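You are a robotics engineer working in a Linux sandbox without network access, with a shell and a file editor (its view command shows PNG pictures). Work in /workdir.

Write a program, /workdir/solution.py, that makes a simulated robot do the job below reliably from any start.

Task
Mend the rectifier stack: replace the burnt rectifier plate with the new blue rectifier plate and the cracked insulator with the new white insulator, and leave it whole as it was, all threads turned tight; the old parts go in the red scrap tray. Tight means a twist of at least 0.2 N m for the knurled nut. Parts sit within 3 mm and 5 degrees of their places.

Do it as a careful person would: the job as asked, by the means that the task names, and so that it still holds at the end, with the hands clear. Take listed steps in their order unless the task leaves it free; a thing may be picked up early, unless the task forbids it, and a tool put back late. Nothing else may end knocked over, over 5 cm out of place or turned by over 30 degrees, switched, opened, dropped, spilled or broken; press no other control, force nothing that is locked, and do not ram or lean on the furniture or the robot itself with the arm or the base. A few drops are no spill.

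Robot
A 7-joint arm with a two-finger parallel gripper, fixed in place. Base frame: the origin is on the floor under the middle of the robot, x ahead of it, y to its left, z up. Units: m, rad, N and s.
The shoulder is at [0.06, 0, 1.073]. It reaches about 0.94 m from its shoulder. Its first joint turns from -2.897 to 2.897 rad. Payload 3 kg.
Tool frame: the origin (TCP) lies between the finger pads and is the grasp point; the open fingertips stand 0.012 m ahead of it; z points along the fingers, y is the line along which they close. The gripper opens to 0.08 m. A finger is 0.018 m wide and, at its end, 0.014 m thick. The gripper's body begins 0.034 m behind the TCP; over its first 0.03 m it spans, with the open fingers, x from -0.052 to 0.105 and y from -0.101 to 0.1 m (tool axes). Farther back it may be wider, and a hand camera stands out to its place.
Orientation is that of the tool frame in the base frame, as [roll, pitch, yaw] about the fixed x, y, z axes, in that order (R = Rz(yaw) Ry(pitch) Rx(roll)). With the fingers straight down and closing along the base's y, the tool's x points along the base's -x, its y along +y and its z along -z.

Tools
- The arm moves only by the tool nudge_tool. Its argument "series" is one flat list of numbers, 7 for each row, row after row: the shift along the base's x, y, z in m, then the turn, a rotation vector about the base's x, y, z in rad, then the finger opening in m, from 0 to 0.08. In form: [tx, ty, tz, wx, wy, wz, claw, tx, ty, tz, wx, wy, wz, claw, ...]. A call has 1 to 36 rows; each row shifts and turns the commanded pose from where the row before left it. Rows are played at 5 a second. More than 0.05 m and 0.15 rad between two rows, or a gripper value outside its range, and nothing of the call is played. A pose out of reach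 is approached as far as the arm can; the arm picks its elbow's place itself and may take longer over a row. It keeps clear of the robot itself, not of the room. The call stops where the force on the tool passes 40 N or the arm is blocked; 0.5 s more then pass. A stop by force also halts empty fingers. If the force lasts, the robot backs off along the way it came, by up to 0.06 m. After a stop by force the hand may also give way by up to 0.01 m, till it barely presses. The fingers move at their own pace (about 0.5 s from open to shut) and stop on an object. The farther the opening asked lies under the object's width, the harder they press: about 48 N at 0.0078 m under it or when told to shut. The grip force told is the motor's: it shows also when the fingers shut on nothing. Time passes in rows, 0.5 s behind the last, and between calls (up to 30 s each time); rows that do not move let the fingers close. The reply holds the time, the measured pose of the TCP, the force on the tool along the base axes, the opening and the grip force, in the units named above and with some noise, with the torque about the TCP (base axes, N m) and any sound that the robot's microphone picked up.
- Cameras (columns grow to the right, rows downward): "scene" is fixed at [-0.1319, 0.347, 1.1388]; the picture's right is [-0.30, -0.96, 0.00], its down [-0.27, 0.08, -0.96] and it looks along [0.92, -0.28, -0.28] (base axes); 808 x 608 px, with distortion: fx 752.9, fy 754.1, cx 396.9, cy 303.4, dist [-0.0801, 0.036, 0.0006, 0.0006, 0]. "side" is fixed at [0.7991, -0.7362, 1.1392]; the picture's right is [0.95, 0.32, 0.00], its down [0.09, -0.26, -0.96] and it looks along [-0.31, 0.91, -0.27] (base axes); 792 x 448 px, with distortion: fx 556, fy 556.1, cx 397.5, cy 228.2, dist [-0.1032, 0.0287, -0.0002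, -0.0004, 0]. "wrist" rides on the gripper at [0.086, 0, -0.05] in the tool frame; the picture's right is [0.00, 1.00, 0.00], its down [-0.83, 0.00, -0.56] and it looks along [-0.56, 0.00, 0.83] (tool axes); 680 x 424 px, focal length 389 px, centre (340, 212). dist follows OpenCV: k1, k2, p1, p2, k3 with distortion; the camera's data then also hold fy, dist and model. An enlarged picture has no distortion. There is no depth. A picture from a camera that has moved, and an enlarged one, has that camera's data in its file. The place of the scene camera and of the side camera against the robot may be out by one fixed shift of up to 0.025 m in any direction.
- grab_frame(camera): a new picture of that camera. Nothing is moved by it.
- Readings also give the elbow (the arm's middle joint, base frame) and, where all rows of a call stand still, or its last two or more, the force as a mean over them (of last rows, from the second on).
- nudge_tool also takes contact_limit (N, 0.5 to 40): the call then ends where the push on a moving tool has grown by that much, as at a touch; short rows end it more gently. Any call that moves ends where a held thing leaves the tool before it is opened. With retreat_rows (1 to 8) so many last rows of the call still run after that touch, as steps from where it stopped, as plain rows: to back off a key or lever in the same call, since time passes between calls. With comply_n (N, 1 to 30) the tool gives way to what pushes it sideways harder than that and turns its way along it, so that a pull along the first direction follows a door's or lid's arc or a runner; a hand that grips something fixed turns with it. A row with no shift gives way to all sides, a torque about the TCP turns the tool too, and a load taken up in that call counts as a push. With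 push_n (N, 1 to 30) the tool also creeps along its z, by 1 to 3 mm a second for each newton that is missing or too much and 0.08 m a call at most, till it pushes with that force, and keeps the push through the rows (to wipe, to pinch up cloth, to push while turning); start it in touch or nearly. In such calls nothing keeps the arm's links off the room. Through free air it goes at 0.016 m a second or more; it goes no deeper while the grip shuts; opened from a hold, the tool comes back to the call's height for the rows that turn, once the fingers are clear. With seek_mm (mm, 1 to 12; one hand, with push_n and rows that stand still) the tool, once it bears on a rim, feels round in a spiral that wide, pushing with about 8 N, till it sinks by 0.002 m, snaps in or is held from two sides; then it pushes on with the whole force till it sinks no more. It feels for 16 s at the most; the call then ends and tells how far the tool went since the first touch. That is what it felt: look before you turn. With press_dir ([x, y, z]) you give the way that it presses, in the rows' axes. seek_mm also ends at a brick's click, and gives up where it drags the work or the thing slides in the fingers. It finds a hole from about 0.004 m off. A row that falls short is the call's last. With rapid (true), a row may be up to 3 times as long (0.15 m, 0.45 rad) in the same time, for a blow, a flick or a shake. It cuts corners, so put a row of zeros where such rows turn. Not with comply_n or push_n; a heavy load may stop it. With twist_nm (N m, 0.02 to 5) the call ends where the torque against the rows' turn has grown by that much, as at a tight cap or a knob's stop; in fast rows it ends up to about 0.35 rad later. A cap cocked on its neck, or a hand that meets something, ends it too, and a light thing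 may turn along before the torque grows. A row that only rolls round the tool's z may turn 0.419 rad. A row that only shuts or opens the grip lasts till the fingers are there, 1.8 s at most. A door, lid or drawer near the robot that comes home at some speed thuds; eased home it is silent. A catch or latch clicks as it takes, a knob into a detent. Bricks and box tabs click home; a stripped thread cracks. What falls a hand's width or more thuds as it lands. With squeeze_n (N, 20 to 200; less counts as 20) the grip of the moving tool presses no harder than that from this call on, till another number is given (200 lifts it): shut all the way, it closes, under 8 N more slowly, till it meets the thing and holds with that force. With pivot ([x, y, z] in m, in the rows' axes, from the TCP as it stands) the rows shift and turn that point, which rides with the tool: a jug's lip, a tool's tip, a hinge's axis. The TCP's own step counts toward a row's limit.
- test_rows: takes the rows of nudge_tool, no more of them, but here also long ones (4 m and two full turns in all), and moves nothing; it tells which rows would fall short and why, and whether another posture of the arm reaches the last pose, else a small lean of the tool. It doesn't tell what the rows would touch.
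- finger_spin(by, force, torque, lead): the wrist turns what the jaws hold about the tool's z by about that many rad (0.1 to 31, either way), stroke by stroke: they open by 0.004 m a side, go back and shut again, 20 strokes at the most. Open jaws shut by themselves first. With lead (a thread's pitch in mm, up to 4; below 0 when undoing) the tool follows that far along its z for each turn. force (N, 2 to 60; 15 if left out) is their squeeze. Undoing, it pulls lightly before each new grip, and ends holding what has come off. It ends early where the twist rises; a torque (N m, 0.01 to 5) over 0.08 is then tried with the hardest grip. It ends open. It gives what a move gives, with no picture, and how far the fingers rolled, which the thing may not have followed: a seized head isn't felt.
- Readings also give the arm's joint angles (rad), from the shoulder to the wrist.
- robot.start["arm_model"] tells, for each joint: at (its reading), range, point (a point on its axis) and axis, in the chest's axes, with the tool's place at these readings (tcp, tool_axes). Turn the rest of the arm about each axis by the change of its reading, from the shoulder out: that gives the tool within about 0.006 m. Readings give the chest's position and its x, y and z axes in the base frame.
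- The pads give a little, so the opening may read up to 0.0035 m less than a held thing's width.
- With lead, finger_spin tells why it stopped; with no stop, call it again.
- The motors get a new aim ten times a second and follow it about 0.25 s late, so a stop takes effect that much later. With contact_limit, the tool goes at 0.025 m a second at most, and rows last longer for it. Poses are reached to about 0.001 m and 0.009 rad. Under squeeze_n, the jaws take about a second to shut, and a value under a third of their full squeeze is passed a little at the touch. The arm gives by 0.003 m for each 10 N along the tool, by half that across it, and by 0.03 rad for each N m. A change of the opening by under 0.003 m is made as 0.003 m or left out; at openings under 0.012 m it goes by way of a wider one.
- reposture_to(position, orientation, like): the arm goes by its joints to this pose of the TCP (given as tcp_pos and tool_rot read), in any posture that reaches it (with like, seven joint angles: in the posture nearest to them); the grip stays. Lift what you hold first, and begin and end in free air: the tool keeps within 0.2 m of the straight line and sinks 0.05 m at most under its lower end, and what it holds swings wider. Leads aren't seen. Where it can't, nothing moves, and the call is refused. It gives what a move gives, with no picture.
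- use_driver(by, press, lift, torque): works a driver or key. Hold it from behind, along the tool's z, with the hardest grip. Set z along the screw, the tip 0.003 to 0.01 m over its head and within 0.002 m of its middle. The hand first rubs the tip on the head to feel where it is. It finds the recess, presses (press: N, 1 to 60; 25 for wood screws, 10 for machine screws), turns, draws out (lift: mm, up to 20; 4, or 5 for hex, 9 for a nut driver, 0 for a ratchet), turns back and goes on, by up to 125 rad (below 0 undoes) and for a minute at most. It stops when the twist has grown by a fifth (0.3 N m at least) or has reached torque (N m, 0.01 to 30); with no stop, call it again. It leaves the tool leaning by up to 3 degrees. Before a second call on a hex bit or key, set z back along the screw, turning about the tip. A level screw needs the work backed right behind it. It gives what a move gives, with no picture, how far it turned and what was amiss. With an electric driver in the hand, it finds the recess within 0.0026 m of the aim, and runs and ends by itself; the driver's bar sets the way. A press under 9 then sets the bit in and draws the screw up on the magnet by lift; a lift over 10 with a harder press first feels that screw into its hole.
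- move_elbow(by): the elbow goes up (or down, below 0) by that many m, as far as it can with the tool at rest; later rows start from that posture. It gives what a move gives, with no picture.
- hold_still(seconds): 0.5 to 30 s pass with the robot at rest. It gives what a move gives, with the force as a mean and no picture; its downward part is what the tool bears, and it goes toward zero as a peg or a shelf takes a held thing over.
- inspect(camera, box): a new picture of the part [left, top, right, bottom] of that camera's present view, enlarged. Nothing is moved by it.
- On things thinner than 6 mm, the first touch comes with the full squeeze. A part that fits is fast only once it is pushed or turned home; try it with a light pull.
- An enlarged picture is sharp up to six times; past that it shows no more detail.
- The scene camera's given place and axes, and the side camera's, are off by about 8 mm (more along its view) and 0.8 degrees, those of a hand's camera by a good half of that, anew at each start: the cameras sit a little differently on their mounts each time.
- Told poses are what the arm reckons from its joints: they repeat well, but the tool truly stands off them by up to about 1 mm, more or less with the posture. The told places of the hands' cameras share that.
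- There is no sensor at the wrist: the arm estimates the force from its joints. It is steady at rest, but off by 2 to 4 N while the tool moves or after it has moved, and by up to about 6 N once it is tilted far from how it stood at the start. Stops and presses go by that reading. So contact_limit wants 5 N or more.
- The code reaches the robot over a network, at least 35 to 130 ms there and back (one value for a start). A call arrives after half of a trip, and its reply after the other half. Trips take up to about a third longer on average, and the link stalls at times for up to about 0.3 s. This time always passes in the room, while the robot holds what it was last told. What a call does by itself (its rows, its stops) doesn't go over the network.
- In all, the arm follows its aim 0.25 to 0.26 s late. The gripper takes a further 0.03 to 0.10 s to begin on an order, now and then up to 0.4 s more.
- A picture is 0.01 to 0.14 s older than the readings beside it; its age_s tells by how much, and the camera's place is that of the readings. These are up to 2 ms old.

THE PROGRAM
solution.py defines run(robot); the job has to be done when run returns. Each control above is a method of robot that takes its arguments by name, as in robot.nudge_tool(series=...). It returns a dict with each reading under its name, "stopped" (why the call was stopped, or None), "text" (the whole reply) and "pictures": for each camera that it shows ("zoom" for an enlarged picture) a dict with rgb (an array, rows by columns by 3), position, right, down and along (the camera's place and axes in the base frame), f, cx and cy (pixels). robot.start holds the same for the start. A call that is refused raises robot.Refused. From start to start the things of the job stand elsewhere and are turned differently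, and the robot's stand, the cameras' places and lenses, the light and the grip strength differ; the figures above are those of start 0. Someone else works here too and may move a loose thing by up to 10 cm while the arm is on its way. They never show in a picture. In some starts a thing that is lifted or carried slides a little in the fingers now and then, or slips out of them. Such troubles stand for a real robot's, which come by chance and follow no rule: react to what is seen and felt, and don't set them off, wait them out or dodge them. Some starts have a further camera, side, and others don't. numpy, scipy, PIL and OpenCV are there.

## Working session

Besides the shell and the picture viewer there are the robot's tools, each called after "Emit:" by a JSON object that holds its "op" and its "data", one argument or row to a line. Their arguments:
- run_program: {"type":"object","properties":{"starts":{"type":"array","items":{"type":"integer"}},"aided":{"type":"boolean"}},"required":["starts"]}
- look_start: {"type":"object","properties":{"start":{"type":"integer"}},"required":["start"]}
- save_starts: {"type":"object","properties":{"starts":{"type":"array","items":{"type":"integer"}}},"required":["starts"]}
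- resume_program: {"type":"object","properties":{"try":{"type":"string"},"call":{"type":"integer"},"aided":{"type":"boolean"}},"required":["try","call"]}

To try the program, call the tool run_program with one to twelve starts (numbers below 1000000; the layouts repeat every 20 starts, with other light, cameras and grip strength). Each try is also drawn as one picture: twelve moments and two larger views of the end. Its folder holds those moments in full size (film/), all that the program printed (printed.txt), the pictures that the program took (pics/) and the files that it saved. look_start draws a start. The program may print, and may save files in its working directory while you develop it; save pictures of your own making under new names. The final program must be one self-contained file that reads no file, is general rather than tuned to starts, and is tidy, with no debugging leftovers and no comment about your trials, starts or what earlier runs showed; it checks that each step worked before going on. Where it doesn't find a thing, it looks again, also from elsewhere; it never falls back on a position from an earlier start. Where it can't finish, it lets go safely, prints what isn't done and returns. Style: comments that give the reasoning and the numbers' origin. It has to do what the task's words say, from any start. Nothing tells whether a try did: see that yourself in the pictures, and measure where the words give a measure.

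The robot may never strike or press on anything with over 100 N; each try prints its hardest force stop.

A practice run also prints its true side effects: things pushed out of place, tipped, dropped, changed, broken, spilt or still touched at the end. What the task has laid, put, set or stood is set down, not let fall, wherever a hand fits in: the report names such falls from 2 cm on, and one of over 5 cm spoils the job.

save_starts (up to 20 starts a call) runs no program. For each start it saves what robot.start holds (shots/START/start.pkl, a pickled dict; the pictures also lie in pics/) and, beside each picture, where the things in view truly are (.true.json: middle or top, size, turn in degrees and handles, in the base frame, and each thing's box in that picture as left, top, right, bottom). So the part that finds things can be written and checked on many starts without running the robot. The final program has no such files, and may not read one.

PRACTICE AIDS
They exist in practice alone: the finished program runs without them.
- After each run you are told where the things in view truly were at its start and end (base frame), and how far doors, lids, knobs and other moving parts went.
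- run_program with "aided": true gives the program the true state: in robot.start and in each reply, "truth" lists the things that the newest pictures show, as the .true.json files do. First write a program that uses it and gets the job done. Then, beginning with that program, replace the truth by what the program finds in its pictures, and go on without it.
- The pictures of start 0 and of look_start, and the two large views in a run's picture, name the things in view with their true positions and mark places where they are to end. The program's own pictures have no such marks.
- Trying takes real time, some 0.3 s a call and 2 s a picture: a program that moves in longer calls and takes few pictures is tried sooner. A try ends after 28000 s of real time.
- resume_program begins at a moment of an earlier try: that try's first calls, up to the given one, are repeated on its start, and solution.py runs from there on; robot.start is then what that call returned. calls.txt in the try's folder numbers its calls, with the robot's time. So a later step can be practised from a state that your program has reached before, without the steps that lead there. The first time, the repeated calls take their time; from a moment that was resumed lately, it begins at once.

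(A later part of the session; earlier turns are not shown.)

Emit:
{"op": "run_program", "data": {
  "starts": [130,131,132,134,135,137],
  "aided": true
}}

```text
start 130: the program ran to its end; ended at 590 s after 275 calls; force stops 0; side effects: sr burnt was dropped, not set down; picture: runs/016_start130/film.png
truly, at the start (base frame, m): black terminal lug middle [0.701, 0.185, 0.772], turned -135.0 degrees; blue rectifier plate middle [0.711, 0.194, 0.78], turned -45.0 degrees; copper spacer middle [0.711, 0.194, 0.789], turned -45.0 degrees; blue rectifier plate middle [0.711, 0.194, 0.797], turned -45.0 degrees; copper spacer middle [0.711, 0.194, 0.806], turned -45.0 degrees; blue rectifier plate middle [0.655, 0.033, 0.744], turned -132.0 degrees; copper spacer middle [0.711, 0.194, 0.823], turned -45.0 degrees; blue rectifier plate middle [0.711, 0.194, 0.831], turned -45.0 degrees; red terminal lug middle [0.701, 0.185, 0.84], turned -135.0 degrees; white insulator middle [0.601, 0.166, 0.744], turned -163.0 degrees; knurled nut middle [0.711, 0.194, 0.859], turned -45.0 degrees; burnt rectifier plate middle [0.711, 0.194, 0.814], turned -45.0 degrees; cracked insulator middle [0.711, 0.194, 0.848], turned -45.0 degrees; scrap top [0.799, 0.078, 0.744], turned -45.0 degrees
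truly, at the end (base frame, m): 
Trying the knurled nut again: dropped.
Trying the cracked insulator again: dropped.
Trying the red terminal lug again: dropped.
Trying the upper blue plate again: dropped.
Trying the copper spacer again: dropped.
Trying the burnt plate again: dropped.
Stopped: the hand cannot get at the burnt plate.

start 131: the program ran to its end; ended at 269 s after 75 calls; force stops 0; side effects: none; picture: runs/016_start131/film.png
truly, at the start (base frame, m): black terminal lug middle [0.595, 0.15, 0.772], turned -135.0 degrees; blue rectifier plate middle [0.605, 0.159, 0.78], turned -45.0 degrees; copper spacer middle [0.605, 0.159, 0.789], turned -45.0 degrees; blue rectifier plate middle [0.605, 0.159, 0.797], turned -45.0 degrees; copper spacer middle [0.605, 0.159, 0.806], turned -45.0 degrees; blue rectifier plate middle [0.508, 0.003, 0.744], turned 158.0 degrees; copper spacer middle [0.605, 0.159, 0.823], turned -45.0 degrees; blue rectifier plate middle [0.605, 0.159, 0.831], turned -45.0 degrees; red terminal lug middle [0.595, 0.15, 0.84], turned -135.0 degrees; white insulator middle [0.42, 0.232, 0.744], turned 95.0 degrees; knurled nut middle [0.605, 0.159, 0.859], turned -45.0 degrees; burnt rectifier plate middle [0.605, 0.159, 0.814], turned -45.0 degrees; cracked insulator middle [0.605, 0.159, 0.848], turned -45.0 degrees; scrap top [0.693, 0.042, 0.744], turned -45.0 degrees
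truly, at the end (base frame, m): black terminal lug middle [0.595, 0.149, 0.772], turned -135.0 degrees; blue rectifier plate middle [0.604, 0.158, 0.78], turned -45.0 degrees; copper spacer middle [0.604, 0.158, 0.789], turned -45.0 degrees; blue rectifier plate middle [0.604, 0.158, 0.797], turned -45.0 degrees; copper spacer middle [0.604, 0.158, 0.805], turned -45.0 degrees; blue rectifier plate middle [0.508, 0.003, 0.744], turned 158.0 degrees; copper spacer middle [0.605, 0.158, 0.822], turned -45.0 degrees; blue rectifier plate middle [0.605, 0.158, 0.831], turned -45.0 degrees; red terminal lug middle [0.595, 0.149, 0.839], turned -133.0 degrees; white insulator middle [0.42, 0.232, 0.744], turned 95.0 degrees; knurled nut middle [0.527, 0.068, 0.747], turned 20.0 degrees; burnt rectifier plate middle [0.604, 0.158, 0.814], turned -45.0 degrees; cracked insulator middle [0.604, 0.159, 0.847], turned -35.0 degrees; scrap top [0.693, 0.042, 0.744], turned -45.0 degrees; grey power unit middle [0.576, 0.187, 0.802], turned -45.0 degrees; red scrap tray middle [0.693, 0.042, 0.754], turned -45.0 degrees
Trying the knurled nut again: the arm did not get where it was sent.
While setting the knurled nut down: the arm did not get where it was sent.
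Trying the knurled nut again: the arm did not get where it was sent.
Trying the knurled nut again: the arm did not get where it was sent.
Trying the knurled nut again: the arm did not get where it was sent.
Trying the knurled nut again: the arm did not get where it was sent.
Trying the knurled nut again: the arm did not get where it was sent.
Trying the knurled nut again: the arm did not get where it was sent.
Trying the knurled nut again: the arm did not get where it was sent.
Trying the knurled nut again: the arm did not get where it was sent.
Trying the knurled nut again: the arm did not get where it was sent.
Trying the knurled nut again: the arm did not get where it was sent.
Trying the knurled nut again: the arm did not get where it was sent.
Stopped: the knurled nut could not be put in its place.

start 132: the program ran to its end; ended at 880 s after 220 calls; force stops 0; side effects: sr nut on the floor; picture: runs/016_start132/film.png
truly, at the start (base frame, m): black terminal lug middle [0.666, 0.221, 0.772], turned -135.0 degrees; blue rectifier plate middle [0.675, 0.23, 0.78], turned -45.0 degrees; copper spacer middle [0.675, 0.23, 0.789], turned -45.0 degrees; blue rectifier plate middle [0.675, 0.23, 0.797], turned -45.0 degrees; copper spacer middle [0.675, 0.23, 0.806], turned -45.0 degrees; blue rectifier plate middle [0.487, 0.238, 0.744], turned -44.0 degrees; copper spacer middle [0.675, 0.23, 0.823], turned -45.0 degrees; blue rectifier plate middle [0.675, 0.23, 0.831], turned -45.0 degrees; red terminal lug middle [0.666, 0.221, 0.84], turned -135.0 degrees; white insulator middle [0.492, 0.322, 0.744], turned 38.0 degrees; knurled nut middle [0.675, 0.23, 0.859], turned -45.0 degrees; burnt rectifier plate middle [0.675,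 0.23, 0.814], turned -45.0 degrees; cracked insulator middle [0.675, 0.23, 0.848], turned -45.0 degrees; scrap top [0.764, 0.113, 0.744], turned -45.0 degrees
truly, at the end (base frame, m): black terminal lug middle [0.666, 0.22, 0.772], turned -135.0 degrees; blue rectifier plate middle [0.675, 0.23, 0.78], turned -45.0 degrees; copper spacer middle [0.675, 0.23, 0.789], turned -45.0 degrees; blue rectifier plate middle [0.675, 0.23, 0.797], turned -45.0 degrees; copper spacer middle [0.675, 0.23, 0.805], turned -45.0 degrees; blue rectifier plate middle [0.487, 0.238, 0.744], turned -44.0 degrees; copper spacer middle [0.675, 0.23, 0.822], turned -45.0 degrees; blue rectifier plate middle [0.675, 0.23, 0.831], turned -45.0 degrees; red terminal lug middle [0.666, 0.22, 0.839], turned -135.0 degrees; white insulator middle [0.492, 0.322, 0.744], turned 38.0 degrees; knurled nut middle [-1.119, -0.313, 0.012], turned 9.0 degrees; burnt rectifier plate middle [0.675, 0.23, 0.814], turned -45.0 degrees; cracked insulator middle [0.675, 0.23, 0.847], turned -44.0 degrees; scrap top [0.764, 0.113, 0.744], turned -45.0 degrees; red scrap tray middle [0.764, 0.113, 0.754], turned -45.0 degrees; round red badge middle [0.735, -0.134, 0.747], turned 55.0 degrees
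Trying the knurled nut again: dropped.
Trying the knurled nut again: it is no longer where it was.
Trying the knurled nut again: it is no longer where it was.
Trying the knurled nut again: it is no longer where it was.
Stopped: the knurled nut was not found.

start 134: the program ran to its end; ended at 1409 s after 411 calls; force stops 0; side effects: sr nut on the floor; picture: runs/016_start134/film.png
truly, at the start (base frame, m): black terminal lug middle [0.701, 0.114, 0.772], turned -135.0 degrees; blue rectifier plate middle [0.711, 0.124, 0.78], turned -45.0 degrees; copper spacer middle [0.711, 0.124, 0.789], turned -45.0 degrees; blue rectifier plate middle [0.711, 0.124, 0.797], turned -45.0 degrees; copper spacer middle [0.711, 0.124, 0.806], turned -45.0 degrees; blue rectifier plate middle [0.543, 0.269, 0.744], turned -58.0 degrees; copper spacer middle [0.711, 0.124, 0.823], turned -45.0 degrees; blue rectifier plate middle [0.711, 0.124, 0.831], turned -45.0 degrees; red terminal lug middle [0.701, 0.114, 0.84], turned -135.0 degrees; white insulator middle [0.655, -0.051, 0.744], turned -71.0 degrees; knurled nut middle [0.711, 0.124, 0.859], turned -45.0 degrees; burnt rectifier plate middle [0.711, 0.124, 0.814], turned -45.0 degrees; cracked insulator middle [0.711, 0.124, 0.848], turned -45.0 degrees; scrap top [0.799, 0.007, 0.744], turned -45.0 degrees; grey power unit middle [0.682, 0.152, 0.802], turned -45.0 degrees
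truly, at the end (base frame, m): black terminal lug middle [0.701, 0.114, 0.772], turned -135.0 degrees; blue rectifier plate middle [0.71, 0.123, 0.78], turned -45.0 degrees; copper spacer middle [0.71, 0.123, 0.789], turned -45.0 degrees; blue rectifier plate middle [0.71, 0.123, 0.797], turned -45.0 degrees; copper spacer middle [0.71, 0.123, 0.805], turned -45.0 degrees; blue rectifier plate middle [0.543, 0.269, 0.744], turned -58.0 degrees; copper spacer middle [0.71, 0.123, 0.822], turned -45.0 degrees; blue rectifier plate middle [0.71, 0.123, 0.831], turned -45.0 degrees; red terminal lug middle [0.701, 0.114, 0.839], turned -135.0 degrees; white insulator middle [0.655, -0.051, 0.744], turned -71.0 degrees; knurled nut middle [0.921, -0.133, 0.007], turned -2.0 degrees; burnt rectifier plate middle [0.71, 0.123, 0.814], turned -45.0 degrees; cracked insulator middle [0.71, 0.123, 0.847], turned -45.0 degrees; scrap top [0.799, 0.007, 0.744], turned -45.0 degrees; red scrap tray middle [0.799, 0.007, 0.754], turned -45.0 degrees; round red badge middle [0.771, -0.24, 0.747], turned 55.0 degrees
Trying the knurled nut again: dropped.
Trying the knurled nut again: it is no longer where it was.
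Trying the knurled nut again: it is no longer where it was.
Trying the knurled nut again: it is no longer where it was.
Trying the knurled nut again: it is no longer where it was.
Trying the knurled nut again: it is no longer where it was.
Trying the knurled nut again: it is no longer where it was.
Trying the knurled nut again: it is no longer where it was.
Trying the knurled nut again: it is no longer where it was.
Stopped: the knurled nut was not found.

start 135: the program ran to its end; ended at 693 s after 324 calls; force stops 0; side effects: sr burnt was dropped, not set down; picture: runs/016_start135/film.png
truly, at the start (base frame, m): black terminal lug middle [0.701, 0.114, 0.772], turned -135.0 degrees; blue rectifier plate middle [0.711, 0.124, 0.78], turned -45.0 degrees; copper spacer middle [0.711, 0.124, 0.789], turned -45.0 degrees; blue rectifier plate middle [0.711, 0.124, 0.797], turned -45.0 degrees; copper spacer middle [0.711, 0.124, 0.806], turned -45.0 degrees; blue rectifier plate middle [0.535, 0.238, 0.744], turned 58.0 degrees; copper spacer middle [0.711, 0.124, 0.823], turned -45.0 degrees; blue rectifier plate middle [0.711, 0.124, 0.831], turned -45.0 degrees; red terminal lug middle [0.701, 0.114, 0.84], turned -135.0 degrees; white insulator middle [0.589, 0.1, 0.744], turned 48.0 degrees; knurled nut middle [0.711, 0.124, 0.859], turned -45.0 degrees; burnt rectifier plate middle [0.711, 0.124, 0.814], turned -45.0 degrees; cracked insulator middle [0.711, 0.124, 0.848], turned -45.0 degrees; scrap top [0.799, 0.007, 0.744], turned -45.0 degrees; round red badge middle [0.771, -0.24, 0.747], turned 55.0 degrees
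truly, at the end (base frame, m): black terminal lug middle [0.701, 0.114, 0.772], turned -135.0 degrees; blue rectifier plate middle [0.711, 0.124, 0.78], turned -45.0 degrees; copper spacer middle [0.711, 0.124, 0.789], turned -45.0 degrees; blue rectifier plate middle [0.711, 0.124, 0.797], turned -45.0 degrees; copper spacer middle [0.711, 0.124, 0.806], turned -45.0 degrees; blue rectifier plate middle [0.535, 0.238, 0.744], turned 58.0 degrees; copper spacer middle [0.54, 0.034, 0.744], turned 53.0 degrees; blue rectifier plate middle [0.512, 0.143, 0.744], turned 71.0 degrees; red terminal lug middle [0.638, -0.093, 0.744], turned -156.0 degrees; white insulator middle [0.589, 0.1, 0.744], turned 48.0 degrees; knurled nut middle [0.622, 0.012, 0.747], turned -45.0 degrees; burnt rectifier plate middle [0.717, 0.045, 0.748], turned 31.0 degrees; cracked insulator middle [0.774, -0.033, 0.748], turned 52.0 degrees; scrap top [0.811, 0.002, 0.744], turned -43.0 degrees; red scrap tray middle [0.811, 0.002, 0.754], turned -43.0 degrees; round red badge middle [0.771, -0.24, 0.747], turned 55.0 degrees
Trying the knurled nut again: dropped.
Trying the cracked insulator again: dropped.
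Trying the red terminal lug again: dropped.
Trying the red terminal lug again: the fingers did not close on it properly.
Trying the red terminal lug again: the fingers did not close on it properly.
Trying the red terminal lug again: it is no longer where it was.
Trying the red terminal lug again: something is in the hand's way.
Trying the red terminal lug again: something is in the hand's way.
Trying the red terminal lug again: something is in the hand's way.
Trying the upper blue plate again: dropped.
Trying the copper spacer again: dropped.
Trying the burnt plate again: dropped.
Stopped: the hand cannot get at the burnt plate.

start 137: the program ran to its end; ended at 429 s after 163 calls; force stops 0; side effects: none; picture: runs/016_start137/film.png
truly, at the start (base frame, m): black terminal lug middle [0.666, 0.15, 0.772], turned -135.0 degrees; blue rectifier plate middle [0.675, 0.159, 0.78], turned -45.0 degrees; copper spacer middle [0.675, 0.159, 0.789], turned -45.0 degrees; blue rectifier plate middle [0.675, 0.159, 0.797], turned -45.0 degrees; copper spacer middle [0.675, 0.159, 0.806], turned -45.0 degrees; blue rectifier plate middle [0.581, 0.062, 0.744], turned 138.0 degrees; copper spacer middle [0.675, 0.159, 0.823], turned -45.0 degrees; blue rectifier plate middle [0.675, 0.159, 0.831], turned -45.0 degrees; red terminal lug middle [0.666, 0.15, 0.84], turned -135.0 degrees; white insulator middle [0.495, 0.18, 0.744], turned 85.0 degrees; knurled nut middle [0.675, 0.159, 0.859], turned -45.0 degrees; burnt rectifier plate middle [0.675, 0.159, 0.814], turned -45.0 degrees; cracked insulator middle [0.675, 0.159, 0.848], turned -45.0 degrees; scrap top [0.764, 0.043, 0.744], turned -45.0 degrees; grey power unit middle [0.647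, 0.188, 0.802], turned -45.0 degrees
truly, at the end (base frame, m): black terminal lug middle [0.665, 0.149, 0.772], turned -135.0 degrees; blue rectifier plate middle [0.675, 0.159, 0.78], turned -45.0 degrees; copper spacer middle [0.675, 0.159, 0.789], turned -45.0 degrees; blue rectifier plate middle [0.675, 0.159, 0.797], turned -45.0 degrees; copper spacer middle [0.675, 0.159, 0.806], turned -45.0 degrees; blue rectifier plate middle [0.589, 0.05, 0.744], turned 134.0 degrees; copper spacer middle [0.675, 0.158, 0.823], turned -45.0 degrees; blue rectifier plate middle [0.675, 0.159, 0.831], turned -47.0 degrees; red terminal lug middle [0.582, 0.094, 0.744], turned -173.0 degrees; white insulator middle [0.495, 0.18, 0.744], turned 85.0 degrees; knurled nut middle [0.545, 0.139, 0.747], turned -4.0 degrees; burnt rectifier plate middle [0.675, 0.159, 0.814], turned -45.0 degrees; cracked insulator middle [0.73, 0.008, 0.748], turned 8.0 degrees; scrap top [0.764, 0.043, 0.744], turned -45.0 degrees; grey power unit middle [0.647, 0.187, 0.802], turned -45.0 degrees; red scrap tray middle [0.764, 0.043, 0.754], turned -45.0 degrees
Trying the knurled nut again: dropped.
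Trying the cracked insulator again: dropped.
Trying the red terminal lug again: dropped.
Trying the red terminal lug again: the fingers did not close on it properly.
Trying the red terminal lug again: the fingers did not close on it properly.
Stopped: the hand cannot get at the red terminal lug.
```

```bash
cd /workdir && ls runs | tail -20 && wc -l src/* && cat src/c_arm.py
```

```text
014_start103
014_start104
014_start106
014_start107
014_start108
014_start109
014_start113
014_start118
014_start119
015_start120
015_start121
015_start123
015_start126
015_start127
016_start130
016_start131
016_start132
016_start134
016_start135
016_start137
  177 src/a_head.py
  370 src/b_vision.py
  196 src/c_arm.py
  669 src/d_job.py
   71 src/dbg.py
 1483 total
# ------------------------------------------------------------------------------------------------
# The robot
# ------------------------------------------------------------------------------------------------

FINGERTIP = 12.5 * MM  # ahead of the TCP
PALM = 34 * MM  # behind the TCP
TOUCH = 6  # N; the force reading is off by up to 4 N while the arm moves
SWING = 2.6  # the last joint turns 2.86 either way from its middle; the rest is left for the elbow


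def hand_points(opening):
    """Points on the gripper's outside in the tool's axes, from its description (in millimetres)."""
    gap = opening / MM / 2
    square = [(x, y) for x in np.linspace(-1, 1, 5) for y in np.linspace(0, 1, 6) if abs(x) == 1 or y in (0, 1)]
    fingers = [(x * half, side * (gap + y * thick), z) for x, y in square for side in (-1, 1)
               for z, half, thick in ((12, 5.5, 14), (6, 9, 14), (-5, 9, 15), (-14, 10, 20), (-25, 10, 26))]
    palm = [(x * half, y, z) for z, half in ((-34, 20), (-44, 32), (-70, 32), (-100, 32))
            for x in (-1, 0, 1) for y in range(-102, 103, 12)]
    wrist = [(x, y, z) for x, first in ((-52, -44), (52, -104))
             for y in range(-50, 51, 20) for z in range(first, -220, -20)]
    camera = [(x, y, z) for x, z in ((45, -42), (65, -42), (85, -42), (105, -34), (105, -70)) for y in (-22, 0, 22)]
    return np.array([*fingers, *palm, *wrist, *camera]) * MM


class Arm:
    """Moves by the measured pose, and notices when a held part is gone."""

    def __init__(self, robot):
        self.robot = robot
        self.reading = start = robot.start
        self.shoulder = start["chest position"] + start["arm_model"]["point"][1] @ np.array(start["chest axes"])
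        self.mid_roll = np.mean(start["arm_model"]["range"][6])
        self.claw = min(start["grip_width"], 0.08)
        self.held_width = None
        self.unloaded = np.array(start["force"])  # the force reading when last in free air

    @property
    def push(self):
        """The force that the surroundings put on the tool."""
        return self.reading["force"] - self.unloaded

    @property
    def pos(self):
        return np.array(self.reading["tcp_pos"])

    @property
    def rot(self):
        return Rotation.from_euler("xyz", self.reading["tool_rot"])

    @property
    def yaw(self):
        x, y, _ = self.rot.apply([0, 1, 0])
        return self.unwound(np.arctan2(-x, y), self.pos)

    @property
    def lean(self):
        return np.arcsin(self.rot.apply([1, 0, 0])[2])

    def bearing(self, pos):
        return np.arctan2(pos[..., 1] - self.shoulder[1], pos[..., 0] - self.shoulder[0])

    def mid_yaw(self, pos):
        """The hand's yaw there with the last joint in the middle of its range."""
        return self.bearing(pos) - self.mid_roll

    def unwound(self, yaw, pos):
        return self.mid_yaw(pos) + wrap(yaw - self.mid_yaw(pos))

    def spans(self, pos, rot):
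        """Whether the arm is long enough. By its model the sixth joint lies 0.207 m behind the TCP
        and 0.088 m beside the tool's axis, and gets 0.719 m from the shoulder; 7 mm are kept spare."""
        local = (self.shoulder - pos) @ rot.as_matrix()
        return np.hypot(apart(local, 0) - 0.088, local[..., 2] + 0.207) < 0.712

    def reaches(self, pos, yaw, lean):
        return self.spans(pos, hand(yaw, lean)) & (abs(wrap(yaw - self.mid_yaw(pos))) < SWING)

    def within_reach(self, pos, yaw, lean=0.0):
        """pos, or the nearest place towards the shoulder that the arm gets to."""
        line = np.linspace(pos, at_height(self.shoulder, pos[2]), 800)
        return line[self.spans(line, hand(yaw, lean)).argmax()]

    def play(self, steps, **options):
        """Plays rows of shift and turn; tells whether they ran to their end."""
        for first in range(0, len(steps), 36):
            series = [float(x) for step in steps[first:first + 36] for x in (*step, self.claw)]
            self.reading = self.robot.nudge_tool(series=series, **options)
            stopped = self.reading["stopped"] or ""
            if self.held_width and ("left the tool" in stopped or self.reading["grip_width"] < self.held_width - 4 * MM):
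                self.held_width = None
                raise Mishap("it slipped out of the fingers")
            if stopped:
                return False
        return True

    def shift(self, by, step=0.04, **options):
        count = int(np.linalg.norm(by) / step) + 1
        return self.play([(*(by / count), 0, 0, 0)] * count, **options)

    def go(self, pos, yaw, lean=0.0):
        """A move through free air, turning the way round that the last joint allows. It is straight,
        except where the leaning hand has to swerve towards the shoulder to stay within reach."""
        start, end = np.array([*self.pos, self.yaw, self.lean]), np.array([*pos, self.unwound(yaw, pos), lean])
        askew = (self.rot.inv() * hand(*start[3:])).as_rotvec()
        count = int(max(np.linalg.norm((end - start)[:3]) / 0.04, np.linalg.norm((end - start)[3:]) / 0.12,
                        np.linalg.norm(askew) / 0.02)) + 1
        path = np.linspace(start, end, count + 1)
        places = [self.pos, *(self.within_reach(pose[:3], *pose[3:]) for pose in path[1:-1]), pos]
        rots = [hand(*pose[3:]) for pose in path]
        steps = [(*shift, *((b * a.inv()).as_rotvec() + a.apply(askew) / count))
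                 for shift, a, b in zip(np.diff(places, axis=0), rots, rots[1:])]
        if not self.play(steps) or np.linalg.norm(pos - self.pos) > 0.01:
            raise Mishap("the arm did not get where it was sent")
        self.unloaded = np.array(self.reading["force"])

    def steer(self, over):
        """A sideways step back above that point, since friction leaves the arm up to a millimetre
        off its aim. Where the stud pushes sideways, the step is the arm's give under that push."""
        if apart(self.push, 0) > 3.5:
            return at_height(0.15 * MM * self.push, 0)
        return at_height(0.7 * (over - self.pos), 0)

    def centre(self, over, tolerance):
        for _ in range(3):
            if apart(over, self.pos) > tolerance:
                self.shift(self.steer(over))

    def feel_to(self, z, over=None, step=1.5 * MM, stage=1.0):
        """Goes up or down to height z; tells whether it got there without meeting anything.

        With over, it steers back above that point after each stage of the way. The force reading is
        noisy in motion, so a touch is two stops at one height, or a push that lasts at rest."""
        way = np.sign(z - self.pos[2])
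        stopped_at = np.inf
        for _ in range(25):
            left = way * (z - self.pos[2])
            if left < 0.8 * MM:
                return True
            aside = np.zeros(3) if over is None else self.steer(over)
            ran = self.shift(aside + way * min(left, stage) * UP, step, contact_limit=TOUCH)
            if -way * self.push[2] > 4.5:
                self.shift(0.3 * MM * self.push[2] * UP)  # takes the arm's give back
                break
            if not ran:
                if abs(self.pos[2] - stopped_at) < 0.6 * MM:
                    break
                stopped_at, step = self.pos[2], min(step, 1.5 * MM)
        return False

    def descend(self, pos, step=5 * MM):
        """Goes down among the things on the bench, slowly enough for any touch to stay gentle."""
        if not self.feel_to(pos[2], over=pos, step=step):
            raise Mishap("something is in the hand's way")

    def open(self, width):
        self.claw, self.held_width = min(width, 0.08), None
        self.play([np.zeros(6)])

    def spin(self, angle, **options):
        """Turns the nut clockwise stroke by stroke in the hardest grip; returns how far it got."""
        lead = float(np.sign(angle) * PITCH / MM)
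        self.reading = self.robot.finger_spin(by=float(angle), force=60, lead=lead, **options)
        self.claw, self.held_width = self.reading["grip_width"], None
        return abs(self.reading["fingers rolled"])

    def grip(self, width):
        """Asks for an opening just over the stud's 8 mm, so that fingers which have lost their part
        do not shut on the stud. The pads give, so the reading may be 3.5 mm under the width."""
        self.claw = 9 * MM
        self.play([np.zeros(6)], squeeze_n=40)
        if not width - 4 * MM < self.reading["grip_width"] < width + 1.5 * MM:
            raise Mishap("the fingers did not close on it properly")
        self.held_width = self.reading["grip_width"]


class HandCamera:
    def __init__(self, robot, arm):
        self.robot, self.arm = robot, arm
        self.mount = np.zeros(6)
        self.first = robot.start["pictures"]["wrist"], arm.pos, arm.rot

    def look(self):
        return View(self.robot.grab_frame(camera="wrist")["pictures"]["wrist"], self.mount)

    def zoom(self, point, radius):
        """An enlarged picture of what lies within radius of the point."""
        picture, pos, rot = self.first
        whole = View(picture, self.mount)
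        point = pos + (rot * self.arm.rot.inv()).apply(point - self.arm.pos)  # as seen from the first pose
        share = 2 * radius * whole.focal[1] / abs((point - whole.place) @ whole.axes[:, 2]) / whole.size[1]
        half = whole.size / 2 * np.clip(share, 1 / 6, 1)
        middle = np.clip(whole.project(point), half, whole.size - half)
        box = [round(x) for x in (*(middle - half), *(middle + half))]
        return View(self.robot.inspect(camera="wrist", box=box)["pictures"]["zoom"], self.mount)
```

```bash
cd /workdir && cat src/a_head.py && cat src/dbg.py && cat build.py && cat lg.sh
```

```text
"""Mend the rectifier stack.

The stack is taken apart down to the burnt plate; the old parts go into the scrap tray and the good
ones onto bare bench. Then it is built up again with the new parts and the nut is turned tight.
Every part is looked for just before it is gripped and looked at again after it is let go, so a
part that was moved or has slipped is found and fetched anew.

Lengths are in metres and angles in radians, except in tables that are marked as millimetres.
"""
import itertools
from contextlib import suppress
from dataclasses import dataclass
from functools import cached_property

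import cv2
import numpy as np
from scipy.ndimage import distance_transform_edt, map_coordinates
from scipy.optimize import least_squares, minimize
from scipy.spatial.transform import Rotation

MM = 1e-3
TURN = 2 * np.pi
UP = np.array([0.0, 0.0, 1.0])
LEVEL = np.cos(np.radians(8))  # a part that seems tilted by less than this lies flat


class Mishap(Exception):
    """A step went wrong in a way that another attempt may put right."""


class Unfinished(Exception):
    """The job cannot go on."""


# ------------------------------------------------------------------------------------------------
# The things of the job. Their sizes and colours are measured in enlarged pictures of them.
# ------------------------------------------------------------------------------------------------

class Shape:
    """A round thing. Its profile runs from the bore over the top, down the rim and back underneath,
    as pairs of radius and height (0 at the top) in millimetres; each inner corner shows as a circle."""

    def __init__(self, *profile):
        self.profile = np.array(profile) * MM
        radii, heights = self.profile.T
        self.radius, self.height = radii.max(), -heights.min()
        self.rim = -heights[radii > self.radius - MM].min()  # the height of its widest stretch
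        self.hub = radii[heights < -self.rim].max(initial=0.0)  # the radius of what is under that
        self.circles = [r for r, z in self.profile[1:-1] if z > -MM]

    def depth(self, tilt):
        """How far its lowest point lies under the middle of its top when it is tilted that much."""
        return (self.profile @ [abs(np.sin(tilt)), -np.cos(tilt)]).max()


def disc(radius, height, chamfer, painted=(), bore=4.35):
    """The profile of a chamfered ring as far as the foot of its rim."""
    top = [(r, 0) for r in (bore + chamfer, *painted, radius - chamfer)]
    return [(bore, -height), (bore, -chamfer), *top, (radius, -chamfer), (radius, chamfer - height),
            (radius - chamfer, -height)]


NUT = Shape((3.35, -10), (3.35, 0), (11.6, 0), (12.3, -0.7), (12.3, -9.3), (11.6, -10),
            (7.7, -10), (7.7, -14.5), (7.2, -15), (4, -15), (3.35, -14.3), (3.35, -10))
STUD_END = Shape((0, 0), (1.95, 0), (3, -1.05), (3, -12))  # the bare thread over the sleeve
INSULATOR = Shape(*disc(15, 8, 0.5))
SPACER = Shape(*disc(11, 8, 0.5))  # the lug's ring has the same shape
BLUE_PLATE = Shape(*disc(27, 2, 0.3, painted=(11.2, 20)), (11, -2), (11, -9), (4.35, -9), (4.35, -8))
BURNT_PLATE = Shape(*disc(27, 2, 0.3), *BLUE_PLATE.profile[-4:] / MM)
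PLATE_RIM = Shape(*disc(27, 2, 0.3)[2:])  # what shows of a plate with parts on top of it

# Heights over the bench.
NUT_TOP = 126.5 * MM
STUD_TOP = 124.3 * MM
PLATE_TOPS = np.array([61.3, 78.3, 95.3]) * MM  # the plates that can be the uppermost one
PITCH = 1.0 * MM  # M6
NUT_TURNS = 6.5  # from the start of its thread to its seat

# Boxes round the stud, as seen from the unit's front: left, right, front, back, top.
UNIT_BASE = np.array([-120, 40.5, -47, 47, 18]) * MM
TRANSFORMER = np.array([-116, -56.5, -35.7, 35.7, 53.5]) * MM
COIL = np.array([-106, -66, -26, 26, 70]) * MM
PLATES = np.array([-27, 27, -38, 27, 112]) * MM  # with the lugs' tabs in front
STUD = np.array([-12, 12, -12, 12, 127]) * MM  # with the nut
# The lug's tab, likewise round the top of its ring.
LUG_SLEEVE = np.array([-4.4, 4.4, -36.8, -23, -2.7]) * MM
LUG_NECK = np.array([-3, 3, -23, -11, -3.4]) * MM
# The tray's floor and walls round its middle; it is long from front to back.
TRAY_FLOOR = np.array([-47, 47, -77, 77, 4]) * MM
TRAY_WALLS = np.array([[-50, -47, -80, 80, 28], [47, 50, -80, 80, 28],
                       [-50, 50, -80, -77, 28], [-50, 50, 77, 80, 28]]) * MM


@dataclass(eq=False)
class Part:
    name: str
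    shape: Shape
    seat: float  # height of its top over the bench when it sits in the stack
    hue: tuple  # log red/green and log blue/green, less those of the bench top
    stacked: bool = True  # whether it is on the stud
    top: np.ndarray = None  # middle of its top face where it lies loose and is known
    axis: tuple = (0, 0, 1)  # the way that face is turned
    yaw: float = None  # the lug only: the direction from its tab to its ring

    @property
    def fallen(self):
        return self.axis[2] < 1

    def tilt(self, yaw):
        """How far it is tipped over towards yaw."""
        return np.arctan2(heading(yaw) @ self.axis, self.axis[2])


# ------------------------------------------------------------------------------------------------
# Geometry
# ------------------------------------------------------------------------------------------------

def unit(vectors):
    return vectors / np.linalg.norm(vectors, axis=-1, keepdims=True)


def wrap(angle):
    return (angle + np.pi) % (2 * np.pi) - np.pi


def heading(yaw):
    """The level direction(s) at that angle from the base's x."""
    return np.stack([np.cos(yaw), np.sin(yaw), np.zeros_like(yaw)], -1)


def facing(yaw):
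    """Rows: right, back and up for someone who looks towards yaw."""
    return np.array([heading(yaw - np.pi / 2), heading(yaw), UP])


def circle(count):
    return heading(np.arange(count) * TURN / count)


def tipped(axis):
    """A rotation matrix that takes the vertical to axis."""
    return Rotation.from_euler("ZY", [np.arctan2(axis[1], axis[0]), np.arccos(axis[2])]).as_matrix()


def at_height(point, z):
    return np.array([point[0], point[1], z])


def apart(a, b):
    """Distance as seen from above."""
    return np.linalg.norm((a - b)[..., :2], axis=-1)


def level_grid(centre, reach, cell):
    steps = np.arange(-round(reach / cell), round(reach / cell) + 1) * cell
    x, y = np.meshgrid(steps, steps)
    return centre + np.stack([x, y, np.zeros_like(x)], -1)


def beside(box, points):
    """How far points, in the box's axes, lie outside its footprint (negative inside)."""
    x, y = points[..., 0], points[..., 1]
    return np.maximum(np.maximum(box[0] - x, x - box[1]), np.maximum(box[2] - y, y - box[3]))


def meet(origins, directions):
    """The point nearest to all of these lines of sight, and the distance of the worst one."""
    across = np.array([np.eye(3) - np.outer(d, d) for d in unit(np.array(directions))])
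    point = np.linalg.lstsq(across.sum(0), np.einsum("nij,nj->i", across, origins), rcond=None)[0]
    return point, np.linalg.norm(np.einsum("nij,nj->ni", across, point - origins), axis=1).max()


def hand(yaw, lean=0.0):
    """Fingers down and the camera looking towards yaw; a positive lean lifts the camera's side."""
    return Rotation.from_euler("ZY", [yaw, np.pi + lean])




# ---- development only
import time as _time, pickle as _pickle, base64 as _b64, zlib as _zlib, io as _io
_T0 = _time.time()
_LOG = None
_print = print
def print(*a, flush=False):
    if _LOG: _print(*a, file=_LOG, flush=True)
    if not (_LOG and flush): _print(*a)
cv2.setNumThreads(1)
def _f(x):
    if isinstance(x, (float, np.floating)): return ('%.4f' if abs(x) < 1.2 else '%.2f') % x
    if isinstance(x, np.ndarray) and x.ndim == 1: return '[' + ' '.join(('%.4f' if abs(x).max() < 1.2 else '%.2f') % v for v in x) + ']'
    if isinstance(x, (list, tuple, np.ndarray)): return '[' + ' '.join(_f(v) for v in x) + ']'
    return str(x)
def dbg(*a): print('  #', *[_f(x) for x in a], flush=True)
class _Log:
    def __init__(s, robot): s.r = robot; s.n = 0; s.start = robot.start; s.Refused = robot.Refused; s.aided = 'truth' in robot.start
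    def __getattr__(s, name):
        def call(**k):
            if _time.time() - _T0 > 60 * _MINUTES: raise _Stop
            r = getattr(s.r, name)(**k); s.n += 1
            if name in ('inspect', 'grab_frame') and 'truth' in r:
                import json; open('truth.jsonl', 'a').write(json.dumps([s.n, r['truth']], default=lambda o: np.asarray(o).tolist()) + '\n')
            if name == 'finger_spin':
                k = {'by': round(k['by'], 1)}
                if 'fingers rolled' not in r: print('KEYS', list(r)); r['fingers rolled'] = float(r['text'].split('fingers rolled:')[1].split()[0])
            if 'tcp_pos' in r:
                rows = np.reshape(k.pop('series', np.zeros(7)), (-1, 7)); d = rows.sum(0)
                extra = [l[:150] for l in r['text'].split('\n') if l.split(':')[0] not in ('t', 'tcp_pos', 'tool_rot', 'force', 'torque', 'grip_width', 'finger_force', 'joint angles', 'elbow', 'chest position', 'chest axes', "joints allow a turn about the tool's z of", 'mean force')]
                extra = ' | '.join(extra).replace('the force on the tool changed by as much as was asked', 'TOUCH').split('; the commanded')[0]
                print('>%d t%.0f/%.0f %dr d(%.1f %.1f %.1f) w%.2f %s-> (%.1f %.1f %.1f) r(%.3f %.3f %.3f) F(%.0f %.0f %.1f) T%.2f g%.1f/%.0f %s' % (
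                    s.n, r['t'], _time.time() - _T0, len(rows), *(d[:3] * 1e3), d[5], ''.join('%s=%s ' % (a[:5], b) for a, b in k.items()), *(np.array(r['tcp_pos']) * 1e3),
                    wrap(r['tool_rot'][0] - np.pi), *r['tool_rot'][1:], *r['force'], r['torque'][2], r['grip_width'] * 1e3, r['finger_force'], extra), flush=True)
            else: print('>%d %s' % (s.n, name), flush=True)
            return r
        return call
def truth(job, *names):
    if job.arm.robot.aided:
        T = job.arm.robot.grab_frame(camera='scene')['truth']; T = T['things'] if isinstance(T, dict) else T
        dbg('TRUE', [(t['name'], t.get('centre'), t.get('yaw'), t.get('tilt')) for t in T if any(n in t['name'] for n in names)])
class _P(_pickle.Pickler):
    def persistent_id(s, o):
        if isinstance(o, _Log): return 'robot'
        for k, v in globals().items():
            if v is o and (isinstance(o, Shape) or (isinstance(o, type) and o.__module__ == __name__)): return k
class _U(_pickle.Unpickler):
    def persistent_load(s, k): return s.robot if k == 'robot' else globals()[k]
class _Stop(Exception): pass
def checkpoint(job):
    n = job.arm.robot.n
    for k in ('tints', 'edges'): job.bench.overview.__dict__.pop(k, None)
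    b = _io.BytesIO(); _P(b).dump((job.arm, job.camera, job.bench, [(p, m.__name__) for p, m in job.moves]))
    open('state_%d.pkl' % n, 'wb').write(b.getvalue())
    print('=== call', n, [(p.name, m.__name__) for p, m in job.moves[:1]], flush=True)
    if len(job.moves) <= _LEFT: raise _Stop
_run = run
def run(robot):
    global _LOG
    _LOG = open('log.txt', 'w')
    robot = _Log(robot)
    if _STATE:
        u = _U(_io.BytesIO(_zlib.decompress(_b64.b64decode(_STATE)))); u.robot = robot; st = u.load(); robot.n = _CALL
        robot.start = dict(robot.start)
        def init(job, robot):
            job.arm, job.camera, job.bench, moves = st; job.lean = 0.0
            job.moves = [(p, getattr(job, m)) for p, m in moves]
        Job.__init__ = init
    try: _run(robot)
    except _Stop: print('STOP')
"""build.py final | dev [left=N] [state=run:call]"""
import sys,base64,zlib,glob,re
src=''.join(open(f).read() for f in sorted(glob.glob('/workdir/src/[a-e]_*.py')))
opt=dict(a.split('=') for a in sys.argv[2:])
if sys.argv[1]=='final':
    out=[]
    for l in src.split('\n'):
        if l.endswith('#DBG'): continue
        if l.endswith('#DEDENT'): l=l[4:-len('  #DEDENT')]
        out.append(l)
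    src='\n'.join(out)
else:
    src+=open('/workdir/src/dbg.py').read()
    st,call='',0
    if 'state' in opt:
        run,call=opt['state'].split(':'); st=base64.b64encode(zlib.compress(open(f'/workdir/runs/{run}/state_{call}.pkl','rb').read())).decode()
    src+=f"_MINUTES={opt.get('min',85)}\n_LEFT={opt.get('left',-1)}\n_CALL={call}\n_STATE={st!r}\n"
if 'exp' in opt: src+=open(opt['exp']).read()
open(opt.get('out','/workdir/solution.py'),'w').write(src)
compile(src,'s','exec'); print(len(src.split('\n')),'lines')
#!/bin/bash
# lg.sh run [from-pattern] [to-pattern]
f=runs/$1/log.txt; [ -f $f ] || f=runs/$1/printed.txt
awk "/${2:-.}/,/${3:-ZZZZ}/" $f | grep -v "inspect$\|grab_frame$" | sed 's/stops so far: [0-9]*, the hardest at [0-9]* N//; s/ r([^)]*)//; s/ w-\?0.00//; s/conta=6 //; s/ t[0-9]*\/[0-9]*//; s/stopped in row/row/; s/d(0.0 0.0 0.0) //' | cut -c1-${W:-170}
```

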